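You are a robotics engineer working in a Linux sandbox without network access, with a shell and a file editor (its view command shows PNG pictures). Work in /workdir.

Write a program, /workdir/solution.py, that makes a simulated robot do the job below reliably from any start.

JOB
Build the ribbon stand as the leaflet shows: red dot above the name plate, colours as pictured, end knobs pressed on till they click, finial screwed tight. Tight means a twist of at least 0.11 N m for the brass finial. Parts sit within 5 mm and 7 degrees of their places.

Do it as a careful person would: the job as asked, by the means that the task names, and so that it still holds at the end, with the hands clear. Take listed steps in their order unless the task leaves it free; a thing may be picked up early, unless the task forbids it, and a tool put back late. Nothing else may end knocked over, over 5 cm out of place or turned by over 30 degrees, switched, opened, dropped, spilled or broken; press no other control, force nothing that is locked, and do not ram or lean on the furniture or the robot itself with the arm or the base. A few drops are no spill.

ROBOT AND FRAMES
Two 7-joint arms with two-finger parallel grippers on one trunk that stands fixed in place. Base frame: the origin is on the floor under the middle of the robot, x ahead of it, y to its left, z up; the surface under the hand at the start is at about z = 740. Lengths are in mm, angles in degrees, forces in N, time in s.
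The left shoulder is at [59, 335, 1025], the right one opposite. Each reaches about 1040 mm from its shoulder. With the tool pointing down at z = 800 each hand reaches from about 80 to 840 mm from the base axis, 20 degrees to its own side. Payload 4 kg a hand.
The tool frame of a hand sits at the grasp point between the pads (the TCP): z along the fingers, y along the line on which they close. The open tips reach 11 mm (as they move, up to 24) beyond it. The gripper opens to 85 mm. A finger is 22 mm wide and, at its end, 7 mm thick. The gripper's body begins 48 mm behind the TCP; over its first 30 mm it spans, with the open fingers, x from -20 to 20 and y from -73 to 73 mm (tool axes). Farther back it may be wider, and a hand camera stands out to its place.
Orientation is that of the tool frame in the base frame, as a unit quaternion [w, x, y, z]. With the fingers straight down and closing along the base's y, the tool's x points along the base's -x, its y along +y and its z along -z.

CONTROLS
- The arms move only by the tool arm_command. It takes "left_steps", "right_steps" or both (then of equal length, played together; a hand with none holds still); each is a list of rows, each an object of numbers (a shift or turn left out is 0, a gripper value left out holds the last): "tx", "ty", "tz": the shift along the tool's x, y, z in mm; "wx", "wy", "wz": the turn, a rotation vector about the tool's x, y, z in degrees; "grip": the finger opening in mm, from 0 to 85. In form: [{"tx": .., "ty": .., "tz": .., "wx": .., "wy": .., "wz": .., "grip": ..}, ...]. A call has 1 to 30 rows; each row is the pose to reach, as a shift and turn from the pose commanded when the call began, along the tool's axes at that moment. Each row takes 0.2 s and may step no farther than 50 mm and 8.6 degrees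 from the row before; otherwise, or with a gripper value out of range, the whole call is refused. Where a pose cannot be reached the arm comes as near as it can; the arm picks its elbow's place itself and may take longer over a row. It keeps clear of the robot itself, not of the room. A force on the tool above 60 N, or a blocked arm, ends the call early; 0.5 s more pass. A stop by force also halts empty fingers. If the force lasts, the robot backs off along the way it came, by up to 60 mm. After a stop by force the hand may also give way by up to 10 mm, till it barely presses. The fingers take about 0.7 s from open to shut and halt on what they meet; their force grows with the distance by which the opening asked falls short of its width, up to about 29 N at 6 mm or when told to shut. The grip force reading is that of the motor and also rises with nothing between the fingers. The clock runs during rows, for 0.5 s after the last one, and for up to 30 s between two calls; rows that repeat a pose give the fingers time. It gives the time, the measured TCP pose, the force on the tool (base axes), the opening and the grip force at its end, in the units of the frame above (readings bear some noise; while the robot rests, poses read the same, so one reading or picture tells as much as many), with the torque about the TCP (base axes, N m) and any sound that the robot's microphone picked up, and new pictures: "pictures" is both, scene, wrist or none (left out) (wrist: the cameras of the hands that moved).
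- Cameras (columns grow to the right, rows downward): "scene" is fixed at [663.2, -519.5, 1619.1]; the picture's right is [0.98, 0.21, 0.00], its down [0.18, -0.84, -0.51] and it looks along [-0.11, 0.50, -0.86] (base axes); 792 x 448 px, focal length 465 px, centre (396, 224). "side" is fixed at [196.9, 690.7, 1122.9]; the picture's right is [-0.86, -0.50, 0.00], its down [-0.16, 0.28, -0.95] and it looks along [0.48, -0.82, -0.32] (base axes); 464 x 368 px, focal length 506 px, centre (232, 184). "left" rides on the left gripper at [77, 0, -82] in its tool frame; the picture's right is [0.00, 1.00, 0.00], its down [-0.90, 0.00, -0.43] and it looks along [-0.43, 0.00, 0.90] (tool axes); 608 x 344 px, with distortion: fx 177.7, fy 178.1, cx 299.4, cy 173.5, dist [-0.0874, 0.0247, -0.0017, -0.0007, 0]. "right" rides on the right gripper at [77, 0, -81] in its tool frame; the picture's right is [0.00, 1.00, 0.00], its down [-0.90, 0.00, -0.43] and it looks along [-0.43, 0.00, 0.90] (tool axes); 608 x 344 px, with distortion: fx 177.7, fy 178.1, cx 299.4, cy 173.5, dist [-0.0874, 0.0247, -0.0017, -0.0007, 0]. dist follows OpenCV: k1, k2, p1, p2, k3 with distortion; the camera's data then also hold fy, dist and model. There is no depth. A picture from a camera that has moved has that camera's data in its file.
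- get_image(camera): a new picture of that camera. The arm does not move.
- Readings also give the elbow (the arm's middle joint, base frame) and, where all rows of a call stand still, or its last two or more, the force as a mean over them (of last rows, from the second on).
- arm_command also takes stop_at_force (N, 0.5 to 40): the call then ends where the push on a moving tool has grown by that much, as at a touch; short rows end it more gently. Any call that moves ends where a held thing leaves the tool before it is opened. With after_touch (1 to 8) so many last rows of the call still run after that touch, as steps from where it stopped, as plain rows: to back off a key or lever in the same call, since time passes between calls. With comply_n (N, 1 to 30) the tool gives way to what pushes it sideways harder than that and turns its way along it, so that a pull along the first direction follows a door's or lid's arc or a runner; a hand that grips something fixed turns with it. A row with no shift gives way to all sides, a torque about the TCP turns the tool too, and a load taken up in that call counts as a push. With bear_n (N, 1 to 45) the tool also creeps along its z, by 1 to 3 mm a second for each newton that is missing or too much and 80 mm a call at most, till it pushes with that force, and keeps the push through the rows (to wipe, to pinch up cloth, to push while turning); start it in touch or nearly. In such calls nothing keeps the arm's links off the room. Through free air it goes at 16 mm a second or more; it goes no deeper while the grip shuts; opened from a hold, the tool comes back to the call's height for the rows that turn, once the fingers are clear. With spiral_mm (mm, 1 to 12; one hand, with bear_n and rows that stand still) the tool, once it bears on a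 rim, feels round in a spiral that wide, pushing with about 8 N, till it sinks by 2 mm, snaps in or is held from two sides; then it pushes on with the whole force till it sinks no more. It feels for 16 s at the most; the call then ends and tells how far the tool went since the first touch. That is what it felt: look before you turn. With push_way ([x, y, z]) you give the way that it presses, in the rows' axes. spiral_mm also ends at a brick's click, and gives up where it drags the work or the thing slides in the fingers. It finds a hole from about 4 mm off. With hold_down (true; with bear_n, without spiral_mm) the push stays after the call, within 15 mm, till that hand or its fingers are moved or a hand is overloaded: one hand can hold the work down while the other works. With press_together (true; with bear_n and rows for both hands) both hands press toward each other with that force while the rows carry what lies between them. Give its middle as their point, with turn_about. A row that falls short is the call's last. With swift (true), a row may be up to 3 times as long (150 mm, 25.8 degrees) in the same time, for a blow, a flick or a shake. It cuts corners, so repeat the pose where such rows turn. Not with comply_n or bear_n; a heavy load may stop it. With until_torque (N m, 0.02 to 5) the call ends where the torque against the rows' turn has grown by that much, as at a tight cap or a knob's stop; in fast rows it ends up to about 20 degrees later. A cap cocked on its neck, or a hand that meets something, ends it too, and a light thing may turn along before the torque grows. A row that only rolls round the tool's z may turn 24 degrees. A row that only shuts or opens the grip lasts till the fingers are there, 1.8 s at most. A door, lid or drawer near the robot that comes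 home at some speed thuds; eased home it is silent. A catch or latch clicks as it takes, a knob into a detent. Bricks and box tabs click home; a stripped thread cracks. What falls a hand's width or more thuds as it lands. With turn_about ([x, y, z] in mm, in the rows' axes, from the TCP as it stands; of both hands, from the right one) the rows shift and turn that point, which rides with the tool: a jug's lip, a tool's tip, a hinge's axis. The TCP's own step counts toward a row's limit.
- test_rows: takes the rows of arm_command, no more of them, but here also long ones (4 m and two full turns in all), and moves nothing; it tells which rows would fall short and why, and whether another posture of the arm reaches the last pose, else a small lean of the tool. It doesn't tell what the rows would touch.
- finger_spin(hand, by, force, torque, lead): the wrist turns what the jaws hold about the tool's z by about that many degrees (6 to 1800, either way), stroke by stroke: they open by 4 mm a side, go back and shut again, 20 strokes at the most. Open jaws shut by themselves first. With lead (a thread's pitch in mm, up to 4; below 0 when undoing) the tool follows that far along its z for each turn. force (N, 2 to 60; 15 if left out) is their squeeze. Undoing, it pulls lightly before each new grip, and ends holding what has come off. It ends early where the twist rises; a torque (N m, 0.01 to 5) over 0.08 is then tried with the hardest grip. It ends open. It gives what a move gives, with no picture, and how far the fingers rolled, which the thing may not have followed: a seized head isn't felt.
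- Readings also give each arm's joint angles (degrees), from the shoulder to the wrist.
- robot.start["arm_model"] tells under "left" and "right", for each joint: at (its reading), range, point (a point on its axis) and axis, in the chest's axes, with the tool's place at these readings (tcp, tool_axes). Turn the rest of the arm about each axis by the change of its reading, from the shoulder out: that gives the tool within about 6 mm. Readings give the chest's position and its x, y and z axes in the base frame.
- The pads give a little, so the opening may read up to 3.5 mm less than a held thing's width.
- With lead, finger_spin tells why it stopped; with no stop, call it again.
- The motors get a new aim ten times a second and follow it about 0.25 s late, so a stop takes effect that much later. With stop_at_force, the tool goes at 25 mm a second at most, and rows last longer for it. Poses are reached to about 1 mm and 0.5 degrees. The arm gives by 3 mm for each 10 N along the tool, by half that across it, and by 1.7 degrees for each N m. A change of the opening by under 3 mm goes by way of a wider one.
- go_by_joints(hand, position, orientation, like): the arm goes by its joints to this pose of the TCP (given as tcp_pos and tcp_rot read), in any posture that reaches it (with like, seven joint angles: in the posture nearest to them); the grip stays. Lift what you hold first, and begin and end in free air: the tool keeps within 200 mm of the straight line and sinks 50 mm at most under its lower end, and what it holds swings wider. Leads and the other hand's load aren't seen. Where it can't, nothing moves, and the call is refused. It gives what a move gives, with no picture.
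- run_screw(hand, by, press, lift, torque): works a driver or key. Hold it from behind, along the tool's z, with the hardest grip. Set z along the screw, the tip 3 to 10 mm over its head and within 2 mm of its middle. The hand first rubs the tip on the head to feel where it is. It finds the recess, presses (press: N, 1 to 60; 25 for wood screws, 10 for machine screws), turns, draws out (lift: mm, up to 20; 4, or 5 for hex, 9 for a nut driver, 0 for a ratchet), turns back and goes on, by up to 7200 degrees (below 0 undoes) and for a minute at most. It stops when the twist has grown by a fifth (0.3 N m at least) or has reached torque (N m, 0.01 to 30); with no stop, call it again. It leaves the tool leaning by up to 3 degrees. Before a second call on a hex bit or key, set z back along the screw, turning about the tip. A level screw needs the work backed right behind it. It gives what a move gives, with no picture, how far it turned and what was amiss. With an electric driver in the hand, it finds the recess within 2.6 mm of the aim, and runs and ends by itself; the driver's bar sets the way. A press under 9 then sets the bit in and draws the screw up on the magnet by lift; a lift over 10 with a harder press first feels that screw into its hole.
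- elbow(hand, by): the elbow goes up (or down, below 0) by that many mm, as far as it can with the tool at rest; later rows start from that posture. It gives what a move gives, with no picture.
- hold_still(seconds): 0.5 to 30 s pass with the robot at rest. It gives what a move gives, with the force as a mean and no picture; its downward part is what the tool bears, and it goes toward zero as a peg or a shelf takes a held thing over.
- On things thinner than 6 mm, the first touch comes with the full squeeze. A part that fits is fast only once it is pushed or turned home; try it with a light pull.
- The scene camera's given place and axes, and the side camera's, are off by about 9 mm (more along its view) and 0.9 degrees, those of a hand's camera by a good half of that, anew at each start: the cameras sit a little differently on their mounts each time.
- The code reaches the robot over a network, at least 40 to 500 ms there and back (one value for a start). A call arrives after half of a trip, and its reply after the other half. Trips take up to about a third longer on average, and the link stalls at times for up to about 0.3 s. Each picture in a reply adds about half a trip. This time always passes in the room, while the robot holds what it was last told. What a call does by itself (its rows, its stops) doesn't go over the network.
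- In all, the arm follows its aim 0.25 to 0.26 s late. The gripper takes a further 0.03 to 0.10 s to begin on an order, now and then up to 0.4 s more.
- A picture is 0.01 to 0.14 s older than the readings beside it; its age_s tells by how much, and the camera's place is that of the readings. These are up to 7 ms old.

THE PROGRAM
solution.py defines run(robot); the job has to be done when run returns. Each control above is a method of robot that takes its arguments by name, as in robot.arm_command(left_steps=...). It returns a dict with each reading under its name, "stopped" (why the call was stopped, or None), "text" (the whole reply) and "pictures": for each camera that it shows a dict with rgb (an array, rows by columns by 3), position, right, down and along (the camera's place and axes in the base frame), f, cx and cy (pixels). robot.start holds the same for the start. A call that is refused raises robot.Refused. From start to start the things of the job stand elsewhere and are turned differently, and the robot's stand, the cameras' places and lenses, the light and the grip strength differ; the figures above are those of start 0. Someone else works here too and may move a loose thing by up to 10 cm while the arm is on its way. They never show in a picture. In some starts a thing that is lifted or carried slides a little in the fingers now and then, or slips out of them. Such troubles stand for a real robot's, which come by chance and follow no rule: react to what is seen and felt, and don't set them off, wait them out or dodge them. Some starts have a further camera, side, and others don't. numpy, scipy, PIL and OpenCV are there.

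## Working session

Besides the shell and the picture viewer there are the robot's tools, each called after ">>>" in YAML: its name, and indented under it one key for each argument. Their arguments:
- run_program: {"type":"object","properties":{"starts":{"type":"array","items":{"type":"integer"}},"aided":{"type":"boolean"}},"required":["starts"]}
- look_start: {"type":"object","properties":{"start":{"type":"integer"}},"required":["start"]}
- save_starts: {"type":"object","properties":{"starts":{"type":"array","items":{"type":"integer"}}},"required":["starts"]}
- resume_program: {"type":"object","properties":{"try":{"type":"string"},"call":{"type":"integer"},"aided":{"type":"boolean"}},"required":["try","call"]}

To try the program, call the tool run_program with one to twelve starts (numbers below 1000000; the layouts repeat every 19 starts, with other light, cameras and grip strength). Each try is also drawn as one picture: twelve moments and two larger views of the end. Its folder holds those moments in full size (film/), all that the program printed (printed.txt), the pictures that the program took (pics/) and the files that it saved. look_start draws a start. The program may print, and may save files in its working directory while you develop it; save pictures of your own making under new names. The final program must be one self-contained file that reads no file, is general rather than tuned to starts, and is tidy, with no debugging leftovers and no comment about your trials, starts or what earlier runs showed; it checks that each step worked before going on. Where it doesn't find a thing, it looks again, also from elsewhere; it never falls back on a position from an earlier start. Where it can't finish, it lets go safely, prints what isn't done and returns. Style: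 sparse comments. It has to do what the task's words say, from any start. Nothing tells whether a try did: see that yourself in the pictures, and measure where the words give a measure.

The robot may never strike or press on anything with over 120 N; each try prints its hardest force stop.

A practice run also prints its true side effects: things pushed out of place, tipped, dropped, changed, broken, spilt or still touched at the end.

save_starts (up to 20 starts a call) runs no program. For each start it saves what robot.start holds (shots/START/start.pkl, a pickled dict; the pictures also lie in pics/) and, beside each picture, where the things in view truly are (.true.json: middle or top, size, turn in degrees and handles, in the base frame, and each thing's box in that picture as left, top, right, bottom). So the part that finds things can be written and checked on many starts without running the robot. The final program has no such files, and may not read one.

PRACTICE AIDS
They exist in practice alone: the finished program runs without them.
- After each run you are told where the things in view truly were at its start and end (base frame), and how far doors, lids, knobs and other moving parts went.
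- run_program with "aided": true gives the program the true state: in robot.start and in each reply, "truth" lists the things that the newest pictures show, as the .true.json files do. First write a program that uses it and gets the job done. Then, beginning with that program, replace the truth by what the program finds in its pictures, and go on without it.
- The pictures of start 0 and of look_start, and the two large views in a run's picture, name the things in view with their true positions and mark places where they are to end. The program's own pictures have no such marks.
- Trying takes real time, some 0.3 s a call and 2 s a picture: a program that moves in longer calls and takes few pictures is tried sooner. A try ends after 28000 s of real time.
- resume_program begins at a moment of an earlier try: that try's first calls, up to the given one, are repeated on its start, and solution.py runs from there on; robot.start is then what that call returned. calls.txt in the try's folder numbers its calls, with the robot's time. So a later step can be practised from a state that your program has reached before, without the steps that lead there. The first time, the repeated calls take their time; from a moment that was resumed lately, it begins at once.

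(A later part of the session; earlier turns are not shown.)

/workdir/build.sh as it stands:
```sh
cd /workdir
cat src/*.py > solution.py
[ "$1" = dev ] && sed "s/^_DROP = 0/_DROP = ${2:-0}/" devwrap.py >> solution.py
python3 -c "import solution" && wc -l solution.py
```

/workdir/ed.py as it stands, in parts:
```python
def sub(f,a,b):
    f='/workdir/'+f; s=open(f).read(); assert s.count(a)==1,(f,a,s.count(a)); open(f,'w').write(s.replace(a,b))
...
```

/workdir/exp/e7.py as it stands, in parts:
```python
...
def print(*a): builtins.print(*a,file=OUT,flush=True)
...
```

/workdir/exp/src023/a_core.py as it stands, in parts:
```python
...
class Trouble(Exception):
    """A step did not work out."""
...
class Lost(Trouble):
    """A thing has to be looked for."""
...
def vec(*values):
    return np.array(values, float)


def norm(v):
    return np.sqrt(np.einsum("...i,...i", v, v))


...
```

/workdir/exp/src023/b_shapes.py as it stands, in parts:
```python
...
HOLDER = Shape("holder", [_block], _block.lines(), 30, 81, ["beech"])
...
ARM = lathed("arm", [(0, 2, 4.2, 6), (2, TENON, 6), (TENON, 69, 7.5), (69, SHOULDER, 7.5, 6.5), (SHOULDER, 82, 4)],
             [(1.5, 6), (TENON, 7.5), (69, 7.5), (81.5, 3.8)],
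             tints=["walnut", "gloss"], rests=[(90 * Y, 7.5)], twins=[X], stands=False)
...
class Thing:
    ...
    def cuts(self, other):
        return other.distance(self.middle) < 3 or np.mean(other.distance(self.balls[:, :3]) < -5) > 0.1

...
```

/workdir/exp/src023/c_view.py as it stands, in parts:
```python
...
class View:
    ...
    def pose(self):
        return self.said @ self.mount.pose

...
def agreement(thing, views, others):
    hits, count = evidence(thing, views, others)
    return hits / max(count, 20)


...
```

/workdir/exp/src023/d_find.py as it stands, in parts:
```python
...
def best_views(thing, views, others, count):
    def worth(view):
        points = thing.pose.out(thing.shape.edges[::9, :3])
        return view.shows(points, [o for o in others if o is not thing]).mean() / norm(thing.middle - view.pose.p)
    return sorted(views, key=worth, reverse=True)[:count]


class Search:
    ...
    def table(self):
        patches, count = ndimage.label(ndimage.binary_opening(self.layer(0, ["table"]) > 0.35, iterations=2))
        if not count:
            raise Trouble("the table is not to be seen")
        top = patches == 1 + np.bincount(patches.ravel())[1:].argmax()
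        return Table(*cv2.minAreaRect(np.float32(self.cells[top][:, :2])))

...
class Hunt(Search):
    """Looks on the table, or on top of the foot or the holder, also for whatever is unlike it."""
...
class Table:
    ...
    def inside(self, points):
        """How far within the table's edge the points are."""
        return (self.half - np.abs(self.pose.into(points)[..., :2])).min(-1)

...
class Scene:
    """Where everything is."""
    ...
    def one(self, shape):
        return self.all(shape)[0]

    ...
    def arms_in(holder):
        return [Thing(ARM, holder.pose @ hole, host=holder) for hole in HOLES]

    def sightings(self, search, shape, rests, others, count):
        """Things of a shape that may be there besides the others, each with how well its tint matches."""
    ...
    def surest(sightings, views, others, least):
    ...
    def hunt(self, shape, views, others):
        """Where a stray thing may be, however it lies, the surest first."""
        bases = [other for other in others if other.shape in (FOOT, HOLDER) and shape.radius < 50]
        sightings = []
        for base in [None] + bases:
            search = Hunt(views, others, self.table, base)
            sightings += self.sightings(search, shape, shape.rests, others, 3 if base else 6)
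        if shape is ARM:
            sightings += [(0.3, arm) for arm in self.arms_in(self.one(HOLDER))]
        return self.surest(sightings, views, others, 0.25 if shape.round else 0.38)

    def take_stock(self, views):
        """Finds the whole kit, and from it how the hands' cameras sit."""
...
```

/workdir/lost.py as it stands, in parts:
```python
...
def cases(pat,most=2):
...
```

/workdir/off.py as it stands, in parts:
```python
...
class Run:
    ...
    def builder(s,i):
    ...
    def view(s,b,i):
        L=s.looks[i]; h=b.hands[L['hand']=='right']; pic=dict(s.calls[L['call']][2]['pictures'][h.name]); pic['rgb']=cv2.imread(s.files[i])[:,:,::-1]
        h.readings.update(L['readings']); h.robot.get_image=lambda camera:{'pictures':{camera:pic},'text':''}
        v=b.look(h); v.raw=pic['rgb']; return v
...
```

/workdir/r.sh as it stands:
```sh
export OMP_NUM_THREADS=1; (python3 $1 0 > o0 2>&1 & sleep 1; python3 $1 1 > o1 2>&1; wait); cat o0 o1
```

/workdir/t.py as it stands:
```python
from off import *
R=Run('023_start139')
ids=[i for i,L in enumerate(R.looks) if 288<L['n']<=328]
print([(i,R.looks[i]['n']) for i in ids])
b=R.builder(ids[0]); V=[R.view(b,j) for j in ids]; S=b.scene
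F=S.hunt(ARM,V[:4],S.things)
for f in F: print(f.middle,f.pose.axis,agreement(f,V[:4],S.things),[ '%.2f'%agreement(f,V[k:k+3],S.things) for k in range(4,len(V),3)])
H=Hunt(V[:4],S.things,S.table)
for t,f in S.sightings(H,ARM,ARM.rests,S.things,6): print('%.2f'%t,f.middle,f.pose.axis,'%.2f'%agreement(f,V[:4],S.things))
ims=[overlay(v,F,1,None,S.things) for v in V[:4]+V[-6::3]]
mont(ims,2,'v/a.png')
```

```bash
cd /workdir && cat src/h_job.py; grep -n "no hand can" -B12 -A3 src/f_plan.py; grep -n "def cuts" -A6 src/*.py
```

```text
# ---------------------------------------------------------------- the job

class Slot:
    """A part's seat on its host; the part slides in by lead, and stays by itself within safe of the seat."""

    def __init__(self, name, shape, host, seat, lead=0.0, safe=0.0, colour=None):
        self.name, self.shape, self.host, self.seat = name, shape, host, seat
        self.lead, self.safe, self.colour = lead, safe, colour
        self.part, self.fast, self.done = None, False, False

    @property
    def pose(self):
        """The seat on the host as that was last seen."""
        return self.host.part.pose @ self.seat

    @property
    def place(self):
        """The seat as the leaflet has it."""
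        return self.host.place @ self.seat if self.host else self.part.pose

    @property
    def thread(self):
        return THREAD if self.shape is FINIAL and not self.fast else 0.0

    @property
    def at_rest(self):
        if self.shape is ARM:
            return self.pose @ Pose().turned(turn(PLAY * self.seat.axis[0] * Y), TENON / 2 * Z)
        return self.pose @ Pose(self.thread * Z)

    @property
    def rock(self):
        """How far the post, loose in its socket, gives way to a push here."""
        return sin(PLAY) * (self.place.p[2] - TABLE - PLATE) * norm(self.place.axis[:2])

    def in_line(self, out):
        """The part's pose on its way in, so far out from the seat; it allows for half of the post's rocking."""
        place = self.place
        R = turn(PLAY / 2 * cross(place.axis, Z)) @ place.R
        mouth = self.pose.out(self.lead * Z) + {ARM: 0.6, KNOB: 1.0}.get(self.shape, 0) * Z
        return Pose(mouth + (out - self.lead) * R[:, 2], R)

    def out(self, part):
        return (part.pose.p - self.place.p) @ self.place.axis


class Builder(Handler):
    def __init__(self, robot):
        super().__init__(robot)
        self.foot = Slot("foot", FOOT, None, None)
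        self.post = Slot("post", POST, self.foot, Pose(PLATE * Z), SOCKET - PLATE, 15)
        self.finial = Slot("finial", FINIAL, self.post, Pose(POST_TOP * Z), POST.length - POST_TOP, 8)
        arms, spools, knobs = [], [], []
        for colour, side, height in PEGS:
            hole = Pose((side * (20 - TENON), 0, height), turn(side * 90 * Y))
            arms.append(Slot(f"arm for the {colour} spool", ARM, self.post, hole, TENON, 20))
            spools.append(Slot(f"{colour} spool", SPOOL, arms[-1], Pose(35 * Z), ARM.length - 35, 15, colour))
            knobs.append(Slot(f"knob for the {colour} spool", KNOB, arms[-1], Pose(72 * Z), ARM.length - 72, 5))
        self.slots = [self.foot, self.post, self.finial, *arms[::-1], *spools, *knobs]
        self.inspected = False

    # ---- watching the stand

    def front(self):
        """The level direction from the stand's broad side toward the robot."""
        side = self.foot.part.pose.R[:, 1]
        return -np.sign(side[0]) * side

    def watch(self, hand, slot, tool):
        """Brings the free hand's camera to where it sees the slot from the side; gives the hands that see it."""
        ways = [distance * (cos(up) * turn(hand.side * aside * Z) @ self.front() + sin(up) * Z)
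                for up, aside, distance in ((25, 0, 210), (25, 18, 210), (38, 0, 220), (38, 18, 220), (38, 10, 270),
                                            (50, 15, 250), (38, 35, 250), (55, 35, 290))]
        pose = self.planner.vantage(hand.other, slot.in_line(slot.lead + 10).p, ways,
                                    np.vstack([hand.balls(), hand.balls(tool, 85)]))
        if not pose:
            return [hand]
        if hand.other.opening < 80:
            hand.other.grip(85)
        self.travel(hand.other, pose)
        return [hand, hand.other]

    def side_views(self, target):
        return self.close_views(target, heading(self.front()) + vec(-18, 18), 25)

    def check_stand(self, views):
        for slot in self.slots[1:]:
            if slot.part:
                slot.part.pose = slot.at_rest
        if not self.scene.confirm(self.foot.part, freedoms((X, Y), (Z,), 2, 0.5), views):
            raise Lost(self.foot.part, "is not where it was")

    def check_seat(self, slot, views, outs=(0,)):
        """Fits a part with its riders within its play, from these places along its way in; tells whether it shows."""
        things = self.scene.riders(slot.part)
        others = self.scene.besides(*things)
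        x, y, z = slot.part.pose.R.T
        play = np.hstack([freedoms((x, y), (x, y), 0.5, 1, 25 * z), freedoms((z,), (), 2)])
        rated = []
        for out in outs:
            trials = [thing.at(thing.pose.shifted(out * z)) for thing in things]
            fit([(trials, play)], views, others, (4, 3, 2, 1.5))
            hits, count = np.sum([evidence(trial, views, others + trials) for trial in trials], 0)
            if hits > 0.28 * max(count, 20):
                rated.append((hits / max(count, 20), trials))
        if rated:
            for thing, trial in zip(things, max(rated, key=lambda rating: rating[0])[1]):
                thing.pose = trial.pose
        return bool(rated)

    def check_host(self, slot, views):
        """Makes sure that what a part goes onto is all there."""
        self.check_stand(views)
        if slot.host.shape is ARM and not self.check_seat(slot.host, views):
            slot.host.done = False
        for other in self.slots[1:self.slots.index(slot)]:
            if other is self.post or (other.shape is SPOOL and other.host is slot.host):
                other.done = not self.scene.gone(other.part, views)
            if not other.done:
                raise Trouble(f"the {other.name} is not seen in its place")

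    def vacate(self, slot):
        for other in self.slots:
            if other.host is slot:
                self.vacate(other)
        slot.part, slot.fast, slot.done = None, False, False

    def sits(self, slot, views, slack):
        """Whether a part is seen in its seat, and is fast there if it has to be."""
        part = slot.part
        for again in (False, True):
            views = self.side_views(part.middle) if again else views
            self.check_stand(views)
            if self.check_seat(slot, views, np.arange(-5 * (slot.shape is SPOOL), slot.safe + 1, 5)):
                return abs(slot.out(part)) < slack and (slot.fast or slot.shape not in (FINIAL, KNOB))
        self.scene.lose(part)
        self.vacate(slot)
        raise Lost(part, "did not stay on")

    def inspect(self):
        """Looks the finished stand over and marks what needs a closer look."""
        views = [view for side in (-50, 50) for view in self.side_views(self.post.pose.out((side, 0, DOT)))]
        for slot in self.slots:
            if slot.shape in (FINIAL, SPOOL, KNOB):
                self.check_stand(views)
                seen = self.check_seat(slot, views, range(-5 * (slot.shape is SPOOL), 6, 5))
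                slot.done = seen and abs(slot.out(slot.part)) < 3.5
        self.inspected = True

    # ---- the steps

    def place_foot(self):
        foot = self.scene.one(FOOT)
        for pose in self.planner.site():
            if pose is foot.pose:
                break
            move = self.planner.carry(foot, foot.pose, pose)
            if move:
                self.shift_part(move)
                break
        self.foot.part = foot

    def fetch(self, slot):
        """Picks up a part for a slot, by way of the table if one hand cannot do it in one go."""
        used = [other.part for other in self.slots]
        hosts = [slot.host.part] if slot.host.shape is ARM else []
        parts = [part for part in self.scene.all(slot.shape) if part not in used and part.colour == slot.colour]
        if not parts:
            raise Trouble("no such part is to be seen")
        shoulder = SHOULDER_JOINT * (1, np.sign(slot.pose.axis[1]), 1)
        parts.sort(key=lambda part: norm(part.middle - shoulder) - norm(part.middle - shoulder * (1, -1, 1)) / 2)
        for _ in range(4):
            moves = (self.planner.carry(part, part.pose, slot.place, slot.place.axis, hosts) for part in parts)
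            move = next(filter(None, moves), None)
            if move:
                self.pick_up(move)
                return move
            move = next(filter(None, (self.planner.relay(part, slot.place, hosts) for part in parts)), None)
            if move:
                self.shift_part(move)
                continue
            move = next(filter(None, map(self.planner.extraction, parts + self.scene.neighbours(parts[0]))), None)
            if not move:
                break
            self.pick_up(move)
            self.put_aside(move.hand)
        raise Trouble("no hand can bring it")

    def push_home(self, hand, slot):
        """Slides the held part in, gently, since the stand tips; tells whether it would now stay by itself."""
        way = slot.in_line(0).axis
        end = 0 if slot.shape is SPOOL else slot.thread - slot.rock
        for attempt, force in enumerate((4, 4, 5)):
            if attempt:
                hand.wiggle(-way)
            hand.slide((end - slot.out(hand.load) - (0.5 if slot.shape is SPOOL else 14)) * way, force)
            slot.fast = slot.fast or (slot.shape is KNOB and ("snap" in hand.sounds or "click" in hand.sounds))
            if slot.fast or (slot.shape is not KNOB and slot.out(hand.load) - end < 2.5):
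                return True
        return slot.out(hand.load) - end < slot.safe - abs(hand.slid)

    def release(self, move, slot):
        self.inspected = False
        move.hand.let_go(move.grip.opening)
        slot.part, move.part.host, move.part.pose = move.part, slot.host.part, slot.at_rest
        move.hand.shift(HOVER * slot.place.axis, 10)

    def offer(self, hand, slot, like):
        """Tries to slide the held part in; tells whether it has to be let go there."""
        hand.sounds = ""
        try:
            hand.move(hand.tool_for(slot.in_line(slot.lead + 18), like), mm=8)
            hand.feel(hand.tool_for(slot.in_line(slot.lead + 5), like), 4, 3)
            return self.push_home(hand, slot) \
                or hand.slide((slot.lead + 15 - slot.out(hand.load)) * slot.place.axis, 3)
        except Dropped:
            return True

    def mount(self, slot):
        """Brings a part to its slot and leaves it there; gives views of it."""
        move = self.fetch(slot)
        hand = move.hand
        off_axis = across(move.put.out(CAMERA) - slot.place.p, slot.place.axis)
        peek = -unit(off_axis) * 35 * (norm(off_axis) < 50)
        waiting = hand.tool_for(slot.in_line(slot.lead + 25), move.put).shifted(peek)
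        self.travel(hand, waiting)
        eyes = self.watch(hand, slot, move.put)
        hand.grip(0)
        for _ in range(3):
            views = [self.look(eye) for eye in eyes]
            hand.check_load()
            self.check_host(slot, views)
            if not self.check_hold(hand, views):
                raise Trouble("it is not seen in the fingers")
            if self.offer(hand, slot, move.put):
                self.release(move, slot)
                return [self.look(eye) for eye in eyes]
            hand.move(waiting, mm=10)
        raise Trouble("it does not go on")

    def press_again(self, slot):
        part, way = slot.part, slot.place.axis
        move = self.planner.carry(part, part.pose, part.pose, way, [slot.host.part] if slot.host.shape is ARM else [])
        if not move:
            raise Trouble("no hand can get at it")
        hand = move.hand
        self.approach(hand, move.put.shifted(HOVER * way))
        hand.grip(move.grip.opening)
        self.grasp(hand, part, move.grip, move.put, way)
        with contextlib.suppress(Trouble):
            hand.grip(0)
            if slot.shape is ARM:
                hand.move(hand.tool_for(slot.in_line(slot.out(part)), hand.aim))
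            self.push_home(hand, slot)
        self.release(move, slot)

    def screw_finial(self):
        finial, grip = self.finial.part, GRIPS[FINIAL][0]
        seat = self.finial.in_line(self.finial.out(finial))
        options = [(cost + np.dot(hand.pose.apart(tool), (1 / 300, 1 / 200)), hand, tool) for hand in self.hands
                   for cost, tool in zip(self.planner.visit_costs(hand, grip, finial, seat, Z), grip.tools(seat))]
        _, hand, tool = min(options, key=lambda option: option[0])
        self.approach(hand, tool.shifted(HOVER * Z))
        hand.grip(grip.opening)
        stopped = None
        if not hand.feel(tool, 6, 4.5):
            if self.finial.fast:
                self.finial.fast = False
                hand.spin(-180)
            stopped = next(filter(None, (hand.spin(720, torque=0.2) for _ in range(5))), None)
        self.finial.fast = "rose to the torque" in (stopped or "")
        hand.grip(grip.opening)
        hand.shift(HOVER * Z, 10)

    def do(self, slot):
        if slot is self.foot:
            return self.place_foot()
        views = self.side_views(slot.part.middle) if slot.part else self.mount(slot)
        slacks = [4, 3.2, 2.5]
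        while not self.sits(slot, views, slacks.pop()):
            if not slacks:
                raise Trouble("it does not go home")
            if slot is self.finial:
                self.screw_finial()
            else:
                self.press_again(slot)
            views = self.side_views(slot.part.middle)

    def next_slot(self):
        return next((slot for slot in self.slots if not slot.done), None)

    def build(self):
        self.begin()
        tries, trouble = collections.Counter(), None
        while max(tries.values(), default=0) < 8:
            slot = self.next_slot()
            tries[slot] += 1
            try:
                if trouble:
                    self.recover(trouble)
                    trouble = None
                if slot:
                    self.do(slot)
                    slot.done = True
                elif self.inspected:
                    return
                else:
                    self.inspect()
            except Trouble as new:
                trouble = new
                print(f"At the {slot.name if slot else 'last look'}: {trouble}.")

    def recover(self, trouble):
        if isinstance(trouble, Dropped):
            self.scene.lose(trouble.thing)
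        for hand in self.hands:
            if hand.load:
                self.put_aside(hand)
        self.review(trouble.thing)

    def leave(self):
        for hand in sorted(self.hands, key=lambda hand: not hand.load):
            for _ in range(3):
                try:
                    if hand.load:
                        self.put_aside(hand)
                    self.park(hand)
                    break
                except Trouble as trouble:
                    print(f"While leaving: {trouble}.")


def run(robot):
    builder = Builder(robot)
    try:
        builder.build()
    except Exception as error:
        print(f"Stopped: {error}.")
    builder.leave()
    undone = [slot.name for slot in builder.slots if not slot.done]
    print(f"Not done: {', '.join(undone)}." if undone else "The ribbon stand is built.")
src/b_shapes.py:86:    def cuts(self, other):
src/b_shapes.py-87-        return other.distance(self.middle) < 3 or np.mean(other.distance(self.balls[:, :3]) < -5) > 0.1
src/b_shapes.py-88-
src/b_shapes.py-89-    def hides(self, eye, points, grow):
src/b_shapes.py-90-        way, bulk = self.middle - eye, self.shape.bulk + max(grow, 0)
src/b_shapes.py-91-        hidden = (unit(points - eye) @ way) ** 2 > way @ way - bulk ** 2
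src/b_shapes.py-92-        if hidden.any():
```

```bash
cd /workdir && time python3 t.py; cat off.py | head -60; grep -n "class Lost" -B6 -A14 src/*.py | cut -c1-160
```

```text
[(54, 294), (55, 297), (56, 302), (57, 305), (58, 310), (59, 315), (60, 319), (61, 323), (62, 326), (63, 328)]
[546.39  13.23 759.07] [-0.08  1.    0.03] 0.43845043 ['0.37', '0.39']
[784.27 317.08 759.48] [ 0.32  0.93 -0.16] 0.64268523 ['0.00', '0.17']
[ 522.99 -582.72  744.89] [ 1.   -0.03  0.02] 0.3881579 ['0.00', '0.00']
[448.37 272.95 777.56] [0.06 0.99 0.09] 0.32836297 ['0.05', '0.00']
0.18 [435.31 240.01 747.48] [0.99 0.11 0.  ] 0.81
0.17 [784.27 317.08 759.48] [ 0.32  0.93 -0.16] 0.64
0.15 [595.72 206.24 747.28] [-1.    0.06  0.02] 0.07
0.14 [ 449.33 -198.8   747.43] [-0.98 -0.2   0.  ] 0.15
0.11 [ 522.99 -582.72  744.89] [ 1.   -0.03  0.02] 0.39
0.11 [368.82 273.24 747.5 ] [-0.12  0.99  0.  ] 0.00
from dev import *
BY={s.name:s for s in(FOOT,POST,HOLDER,LEAFLET,ARM,SPOOL,KNOB,FINIAL)}
class Dummy:
    class Refused(Exception): pass
class Run:
    def __init__(s,d):
        s.d=d=d if '/' in d else '/workdir/runs/'+d; s.calls,s.looks=pickle.load(open(d+'/log.pkl','rb'))
        s.files=[f for f in sorted(glob.glob(d+'/pics/*.png'),key=lambda f:int(f.split('/')[-1].split('_')[0])) if '/000_' not in f]
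        s.who={};slot=None
        for l in open(d+'/dev.txt'):
            if '=====' in l: slot=l.split('=====')[1].strip()
            if '  pic ' in l: s.who[int(l.split('#')[1])]=(l.split()[4].split('<')[-1],slot)
    def builder(s,i):
        L=s.looks[i]; r=Dummy(); r.start=L['readings']; b=Builder(r)
        b.scene.things=T=[Thing(BY[n],Pose(p,R),c) for n,p,R,c in L['things']]
        p,half,yaw=L['table']; b.scene.table=Table(p[:2],2*half,yaw)
        for sl,k in zip(b.slots,L['slots']): sl.part=None if k is None else T[k]; sl.done=k is not None
        if 'hosts' in L:
            for t,k in zip(T,L['hosts']): t.host=None if k is None else T[k]
            for sl,f in zip(b.slots,L['fast']): sl.fast=f
            b.scene.missing=[Thing(BY[n],Pose(p,R),c) for n,p,R,c in L['missing']]
        else:
            for sl in b.slots[1:]:
                if sl.part: sl.part.host=sl.host.part; sl.fast=True
            for t in T:
                if t.shape is ARM and b.scene.one(HOLDER).distance(t.pose.p)<0: t.host=b.scene.one(HOLDER)
        for h,(k,p,R,lever) in zip(b.hands,L['hands']):
            h.mount.pose=Pose(p,R); h.mount.lever=lever
            if k is not None: h.load=T[k]; h.hold=h.pose.inverse()@h.load.pose; h.width=h.opening
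        return b
    def view(s,b,i):
        L=s.looks[i]; h=b.hands[L['hand']=='right']; pic=dict(s.calls[L['call']][2]['pictures'][h.name]); pic['rgb']=cv2.imread(s.files[i])[:,:,::-1]
        h.readings.update(L['readings']); h.robot.get_image=lambda camera:{'pictures':{camera:pic},'text':''}
        v=b.look(h); v.raw=pic['rgb']; return v
    def at(s,n): return [i for i,L in enumerate(s.looks) if L['n']>=n][0]
    def true(s,i,thing):
        nm={'arm':'spool arm','spool':'ribbon spool'}.get(thing.shape.name,thing.shape.name)
        L=[t for t in s.looks[i]['truth']+s.looks[i-1]['truth'] if nm in t['name']]
        return min(L,key=lambda t:norm(thing.middle-t['centre'])) if L else None
def runs(pat): return [d for p in pat.split(',') for d in sorted(glob.glob('/workdir/runs/%s_*'%p))]
src/a_core.py-17-
src/a_core.py-18-class Trouble(Exception):
src/a_core.py-19-    """A step did not work out."""
src/a_core.py-20-    thing = None
src/a_core.py-21-
src/a_core.py-22-
src/a_core.py:23:class Lost(Trouble):
src/a_core.py-24-    """A thing has to be looked for."""
src/a_core.py-25-
src/a_core.py-26-    def __init__(self, thing, why):
src/a_core.py-27-        super().__init__(f"the {thing} {why}")
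src/a_core.py-28-        self.thing = thing
src/a_core.py-29-
src/a_core.py-30-
src/a_core.py-31-class Dropped(Lost):
src/a_core.py-32-    """A thing has fallen."""
src/a_core.py-33-
src/a_core.py-34-
src/a_core.py-35-# ---------------------------------------------------------------- geometry
src/a_core.py-36-
src/a_core.py-37-def vec(*values):
real	0m4.918s
user	0m5.004s
sys	0m0.076s
```

```bash
cd /workdir && cat > t.py <<'E'
from off import *
R=Run('023_start139')
ids=[i for i,L in enumerate(R.looks) if 288<L['n']<=328]
b=R.builder(ids[0]); V=[R.view(b,j) for j in ids]; S=b.scene
print(S.table.pose.p,S.table.half,S.table.inside(vec(291,192,748)))
H=Hunt(V[:4],S.things,S.table)
for t,f in S.sightings(H,ARM,ARM.rests,S.things,14): print('%.2f'%t,f.middle,f.pose.axis,'%.2f'%agreement(f,V[:4],S.things),[o.shape.name for o in S.things if f.cuts(o)])
L=[H.layer(h,ARM.tints) for h in (5,13)]
class H2(Hunt):
    def layer(s,h,t): return super().layer(h,t)*s.region
H=H2(V[:4],S.things,S.table)
print()
for t,f in S.sightings(H,ARM,ARM.rests,S.things,8): print('%.2f'%t,f.middle,f.pose.axis,'%.2f'%agreement(f,V[:4],S.things))
L+=[H.layer(h,ARM.tints) for h in (5,13)]
im=np.vstack([np.hstack(L[:2]),np.hstack(L[2:])])
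im=cv2.resize(np.uint8(np.clip(im,0,1)*255),None,fx=2,fy=2)
a=np.hstack([v.raw for v in V[:2]])[:,:,::-1]
im=cv2.resize(im,(a.shape[1],int(im.shape[0]*a.shape[1]/im.shape[1])))
cv2.imwrite('v/a.png',np.vstack([a,np.dstack([im]*3)]))
E
python3 t.py
```

```text
[638.  70. 740.] [346. 650.] -1.0001220703125
0.18 [435.31 240.01 747.48] [0.99 0.11 0.  ] 0.81 ['holder']
0.17 [784.27 317.08 759.48] [ 0.32  0.93 -0.16] 0.64 []
0.15 [595.72 206.24 747.28] [-1.    0.06  0.02] 0.07 []
0.14 [ 449.33 -198.8   747.43] [-0.98 -0.2   0.  ] 0.15 ['spool']
0.11 [ 522.99 -582.72  744.89] [ 1.   -0.03  0.02] 0.39 []
0.11 [368.82 273.24 747.5 ] [-0.12  0.99  0.  ] 0.00 ['holder']
0.10 [387.64 363.3  747.46] [0.79 0.61 0.  ] 0.16 []
0.10 [408.95 344.53 747.43] [ 0.51 -0.86  0.01] 0.12 ['holder']
0.09 [ 389.83 -581.72  745.48] [1.   0.03 0.06] 0.33 []
0.08 [624.42 -37.88 746.94] [ 0.95 -0.32 -0.02] 0.11 ['spool']
0.08 [605.01 -37.8  747.43] [ 0.99  0.15 -0.  ] 0.19 ['spool']

0.37 [289.93 192.42 747.58] [ 0.03 -1.    0.05] 0.43
0.33 [ 951.75 -579.17  747.78] [-1.    0.01  0.03] 0.44
0.31 [ 889.3  -576.53  748.39] [-1.    0.02 -0.02] 0.36
0.30 [ 765.01 -580.07  748.16] [-1.    0.02 -0.01] 0.38
0.30 [ 790.45 -579.18  748.66] [-1.    0.09  0.02] 0.40
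0.29 [ 636.01 -577.38  747.78] [-1.   -0.05 -0.  ] 0.50
0.24 [ 523.04 -582.72  744.88] [ 1.   -0.03  0.02] 0.38
0.23 [ 399.46 -581.18  745.64] [1.   0.05 0.07] 0.34
```

View /workdir/v/a.png

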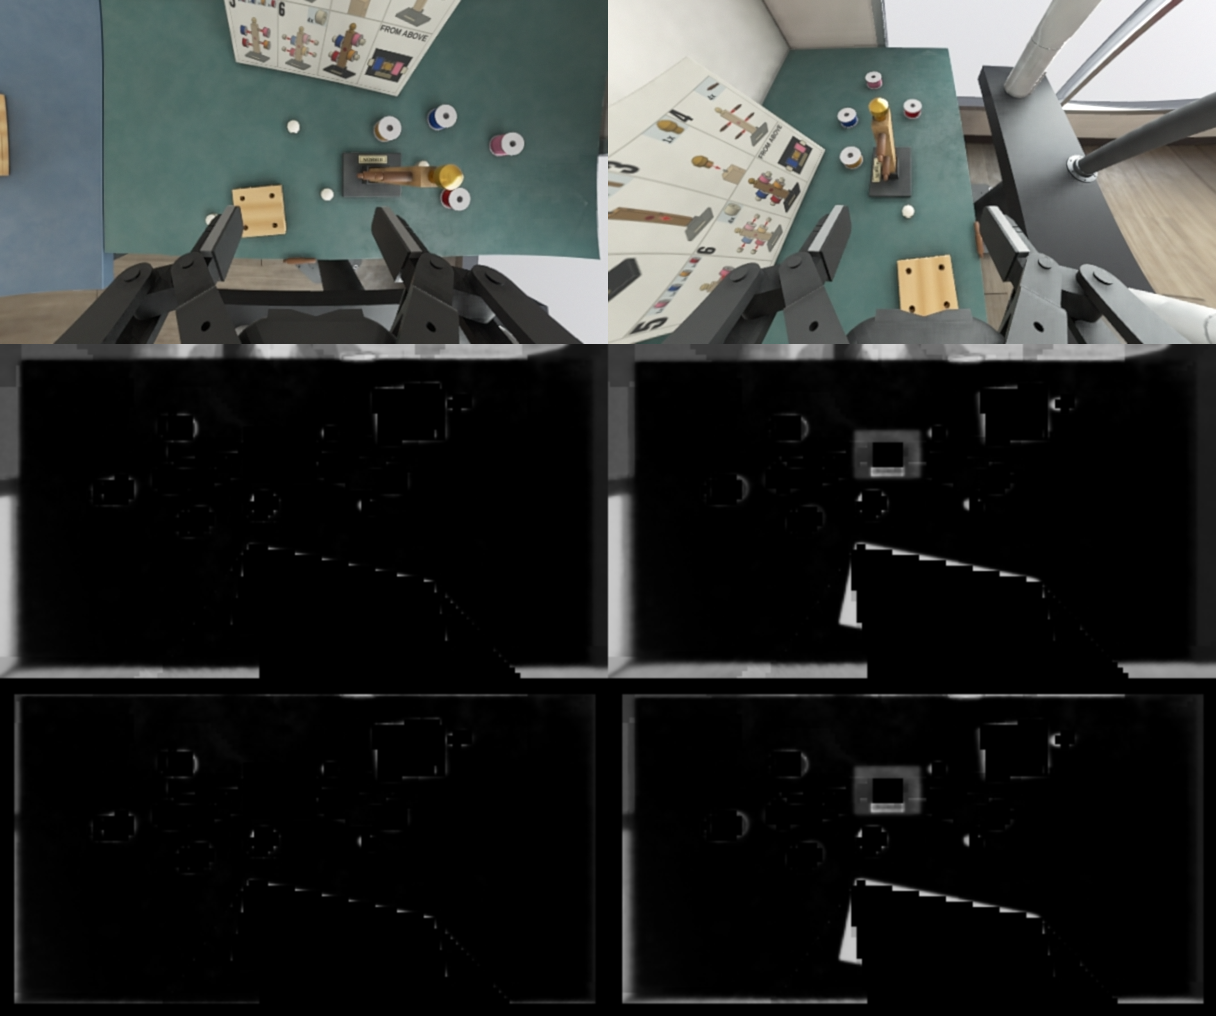

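```bash
cd /workdir && cat hunt.py
```

```text
from lost import *
k=int(sys.argv[1]); ok=0
for n,(name,b,sh,V,C,T) in enumerate(cases('016,017')):
    if n%2!=k or not T or '016_start4:' in name: continue
    S=b.scene; out=[]; good=False
    for f in S.hunt(sh,V,S.things)[:3]:
        a=agreement(f,best_views(f,V,S.things,5),S.things)
        t=min(T,key=lambda t:norm(f.middle-t['centre'])); e=norm(f.middle-t['centre'])
        out.append(('T%.0f '%e if e<15 else 'f')+'%.2f'%a)
        close=[v for v in C if norm(v.pose.p-f.middle)<390 and v.shows(f.middle[None],(),60)[0]][:3]
        if e<15 and sh.round and close and not f.host:
            g=settle(f,sh.rests,close+V,S.things); a=agreement(g,close,S.things); e=norm(g.middle-t['centre']); tl=angle(g.pose.axis,Z); de=min(abs(tl-t['tilt']),abs(180-tl-t['tilt']) if sh is SPOOL else 999)
            out.append('-> %.1f tilt %.0f ag %.2f/%d'%(e,tl,a,len(close))); good|=e<2.5 and de<6 and a>.55
        else: good|=e<5
    if not good: print(name[4:],sh.name,len(V),[(list(map(int,t['centre'])),t['tilt']) for t in T],*out,flush=True)
    ok+=good
print('ok',ok)
```

```bash
cd /workdir && cat > t2.py <<'E'
from lost import *
k=int(sys.argv[1]); tr=[];fa=[]
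orig=Scene.surest
def spy(s,v,o,l):
    for t,th in s: th.tint=t
    return orig(s,v,o,l)
Scene.surest=staticmethod(spy)
for n,(name,b,sh,V,C,T) in enumerate(cases('016,017,020,022,023')):
    if n%2!=k or not T or '016_start4:' in name: continue
    S=b.scene
    for f in S.hunt(sh,V,S.things)[:3]:
        a=agreement(f,best_views(f,V,S.things,5),S.things)
        e=min(norm(f.middle-t['centre']) for t in T)
        if not f.host: (tr if e<15 else fa).append((round(float(f.tint),2),round(float(a),2),sh.name[:3]))
print('true',len(tr),sorted(tr)[:14]); print('false',len(fa),sorted([f for f in fa if f[1]>.45])[-14:])
E
time sh r.sh t2.py 2>&1 | tail -8 | cut -c1-600
```

```text
true 39 [(0.27, 0.88, 'pos'), (0.28, 0.39, 'spo'), (0.29, 0.77, 'pos'), (0.3, 0.58, 'spo'), (0.33, 0.78, 'spo'), (0.33, 0.83, 'spo'), (0.34, 0.76, 'spo'), (0.41, 0.8, 'spo'), (0.46, 0.48, 'arm'), (0.46, 0.71, 'spo'), (0.46, 0.88, 'spo'), (0.47, 0.94, 'spo'), (0.5, 0.92, 'spo'), (0.51, 0.49, 'fin')]
false 42 [(0.16, 0.55, 'kno'), (0.16, 0.59, 'spo'), (0.16, 0.86, 'kno'), (0.17, 0.58, 'kno'), (0.17, 0.62, 'kno'), (0.18, 0.53, 'kno'), (0.2, 0.46, 'spo'), (0.2, 0.61, 'kno'), (0.25, 0.53, 'arm'), (0.31, 0.48, 'arm'), (0.31, 0.48, 'spo'), (0.31, 0.49, 'arm'), (0.32, 0.53, 'arm'), (0.33, 0.49, 'arm')]
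true 39 [(0.19, 0.78, 'kno'), (0.32, 0.76, 'pos'), (0.32, 0.87, 'spo'), (0.35, 0.68, 'spo'), (0.35, 0.76, 'spo'), (0.36, 0.48, 'arm'), (0.36, 0.69, 'kno'), (0.37, 0.44, 'arm'), (0.39, 0.62, 'spo'), (0.4, 0.55, 'spo'), (0.41, 0.58, 'spo'), (0.44, 0.95, 'spo'), (0.46, 0.82, 'spo'), (0.46, 0.91, 'spo')]
false 44 [(0.14, 0.71, 'kno'), (0.15, 0.53, 'kno'), (0.15, 0.65, 'kno'), (0.15, 0.65, 'kno'), (0.16, 0.65, 'kno'), (0.17, 0.47, 'spo'), (0.18, 0.55, 'kno'), (0.19, 0.75, 'kno'), (0.29, 0.58, 'arm'), (0.3, 0.46, 'spo'), (0.3, 0.48, 'pos'), (0.3, 0.5, 'kno'), (0.33, 0.46, 'arm'), (0.33, 0.49, 'spo')]
real	4m7.158s
user	7m48.094s
sys	0m1.182s
```

```bash
cd /workdir && python3 - <<'E'
from ed import sub
sub('src/d_find.py','''        if shape is ARM:
            sightings += [(0.3, arm) for arm in self.arms_in(self.one(HOLDER))]
        return self.surest(''','''        if shape is ARM:
            sightings += [(0.3, arm) for arm in self.arms_in(self.one(HOLDER))]
        # A faint match counts only once the table has been seen from all sides.
        sightings = [(tint, thing) for tint, thing in sightings if tint > 0.22 or len(views) > 6]
        return self.surest(''')
sub('src/h_job.py','''raise Trouble("no hand can bring it")''','''raise Lost(parts[0], "cannot be brought by either hand")''')
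E
diff -r src exp/src023; sh build.sh; time sh r.sh hunt.py | cut -c1-200; grep -n "refind" src/*.py
```

```text
diff -r src/d_find.py exp/src023/d_find.py
264,265d263
<         # A faint match counts only once the table has been seen from all sides.
<         sightings = [(tint, thing) for tint, thing in sightings if tint > 0.22 or len(views) > 6]
diff -r src/h_job.py exp/src023/h_job.py
187c187
<         raise Lost(parts[0], "cannot be brought by either hand")
---
>         raise Trouble("no hand can bring it")
1912 solution.py
start10:171 arm 10 [([523, 290, 778], 90)] T2 0.48 -> 4.9 tilt 92 ag 0.46/3 f0.39 f0.34
ok 38
start18:363 knob 5 [([532, -63, 762], 180)] f0.35
ok 38
src/g_handle.py:94:    def refind(self, thing, views):
src/g_handle.py:124:            strays = [thing for thing in strays if not thing.shape.round and not self.refind(thing, views)]
src/g_handle.py:127:                if self.refind(thing, views):
real	4m18.806s
user	8m15.634s
sys	0m0.609s
```

```bash
cd /workdir && sh build.sh && awk 'length>120' solution.py | wc -l; python3 -m pyflakes solution.py 2>&1 | head; grep -n "open(\|pickle\|imwrite\|truth" solution.py; grep -n "#" solution.py | cut -c1-170; cp solution.py exp/solution024.py; cp -r src exp/src024; (time python3 mock.py 0 3) 2>&1 | tail -6 | cut -c1-200
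```

```text
1912 solution.py
0
python3.13: No module named pyflakes
35:# ---------------------------------------------------------------- geometry
231:# ---------------------------------------------------------------- the parts
253:# The stand's frame: x along the arms, the name plate and the red dot toward -y.
254:# As the leaflet shows it: colour, side and the hole's height on the post.
258:PLAY = 1.9  # degrees by which the post rocks in the foot, and an arm in the post
365:# ---------------------------------------------------------------- seeing
367:# Tints against the table's: logs of red/green, blue/green and green, then their spreads.
813:        # A faint match counts only once the table has been seen from all sides.
872:# ---------------------------------------------------------------- the arms
1071:# ---------------------------------------------------------------- planning
1336:# ---------------------------------------------------------------- looking about and handling
1357:            # The elbow wanders on the way, so each leg is short and ends before it could reach a wall.
1572:# ---------------------------------------------------------------- the job
1633:    # ---- watching the stand
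1721:    # ---- the steps
3 OK cpu 10 sim 960 calls 379 pics 89 Rpo0 Rfi0 Lar0 Rar0 Lar0 Rar0 Rsp0 Rsp0 v Lsp0 Rsp0 Lsp0 Rkn0 Lkn0 Rkn0 Lkn0

real	0m10.833s
user	0m10.931s
sys	0m0.064s
```

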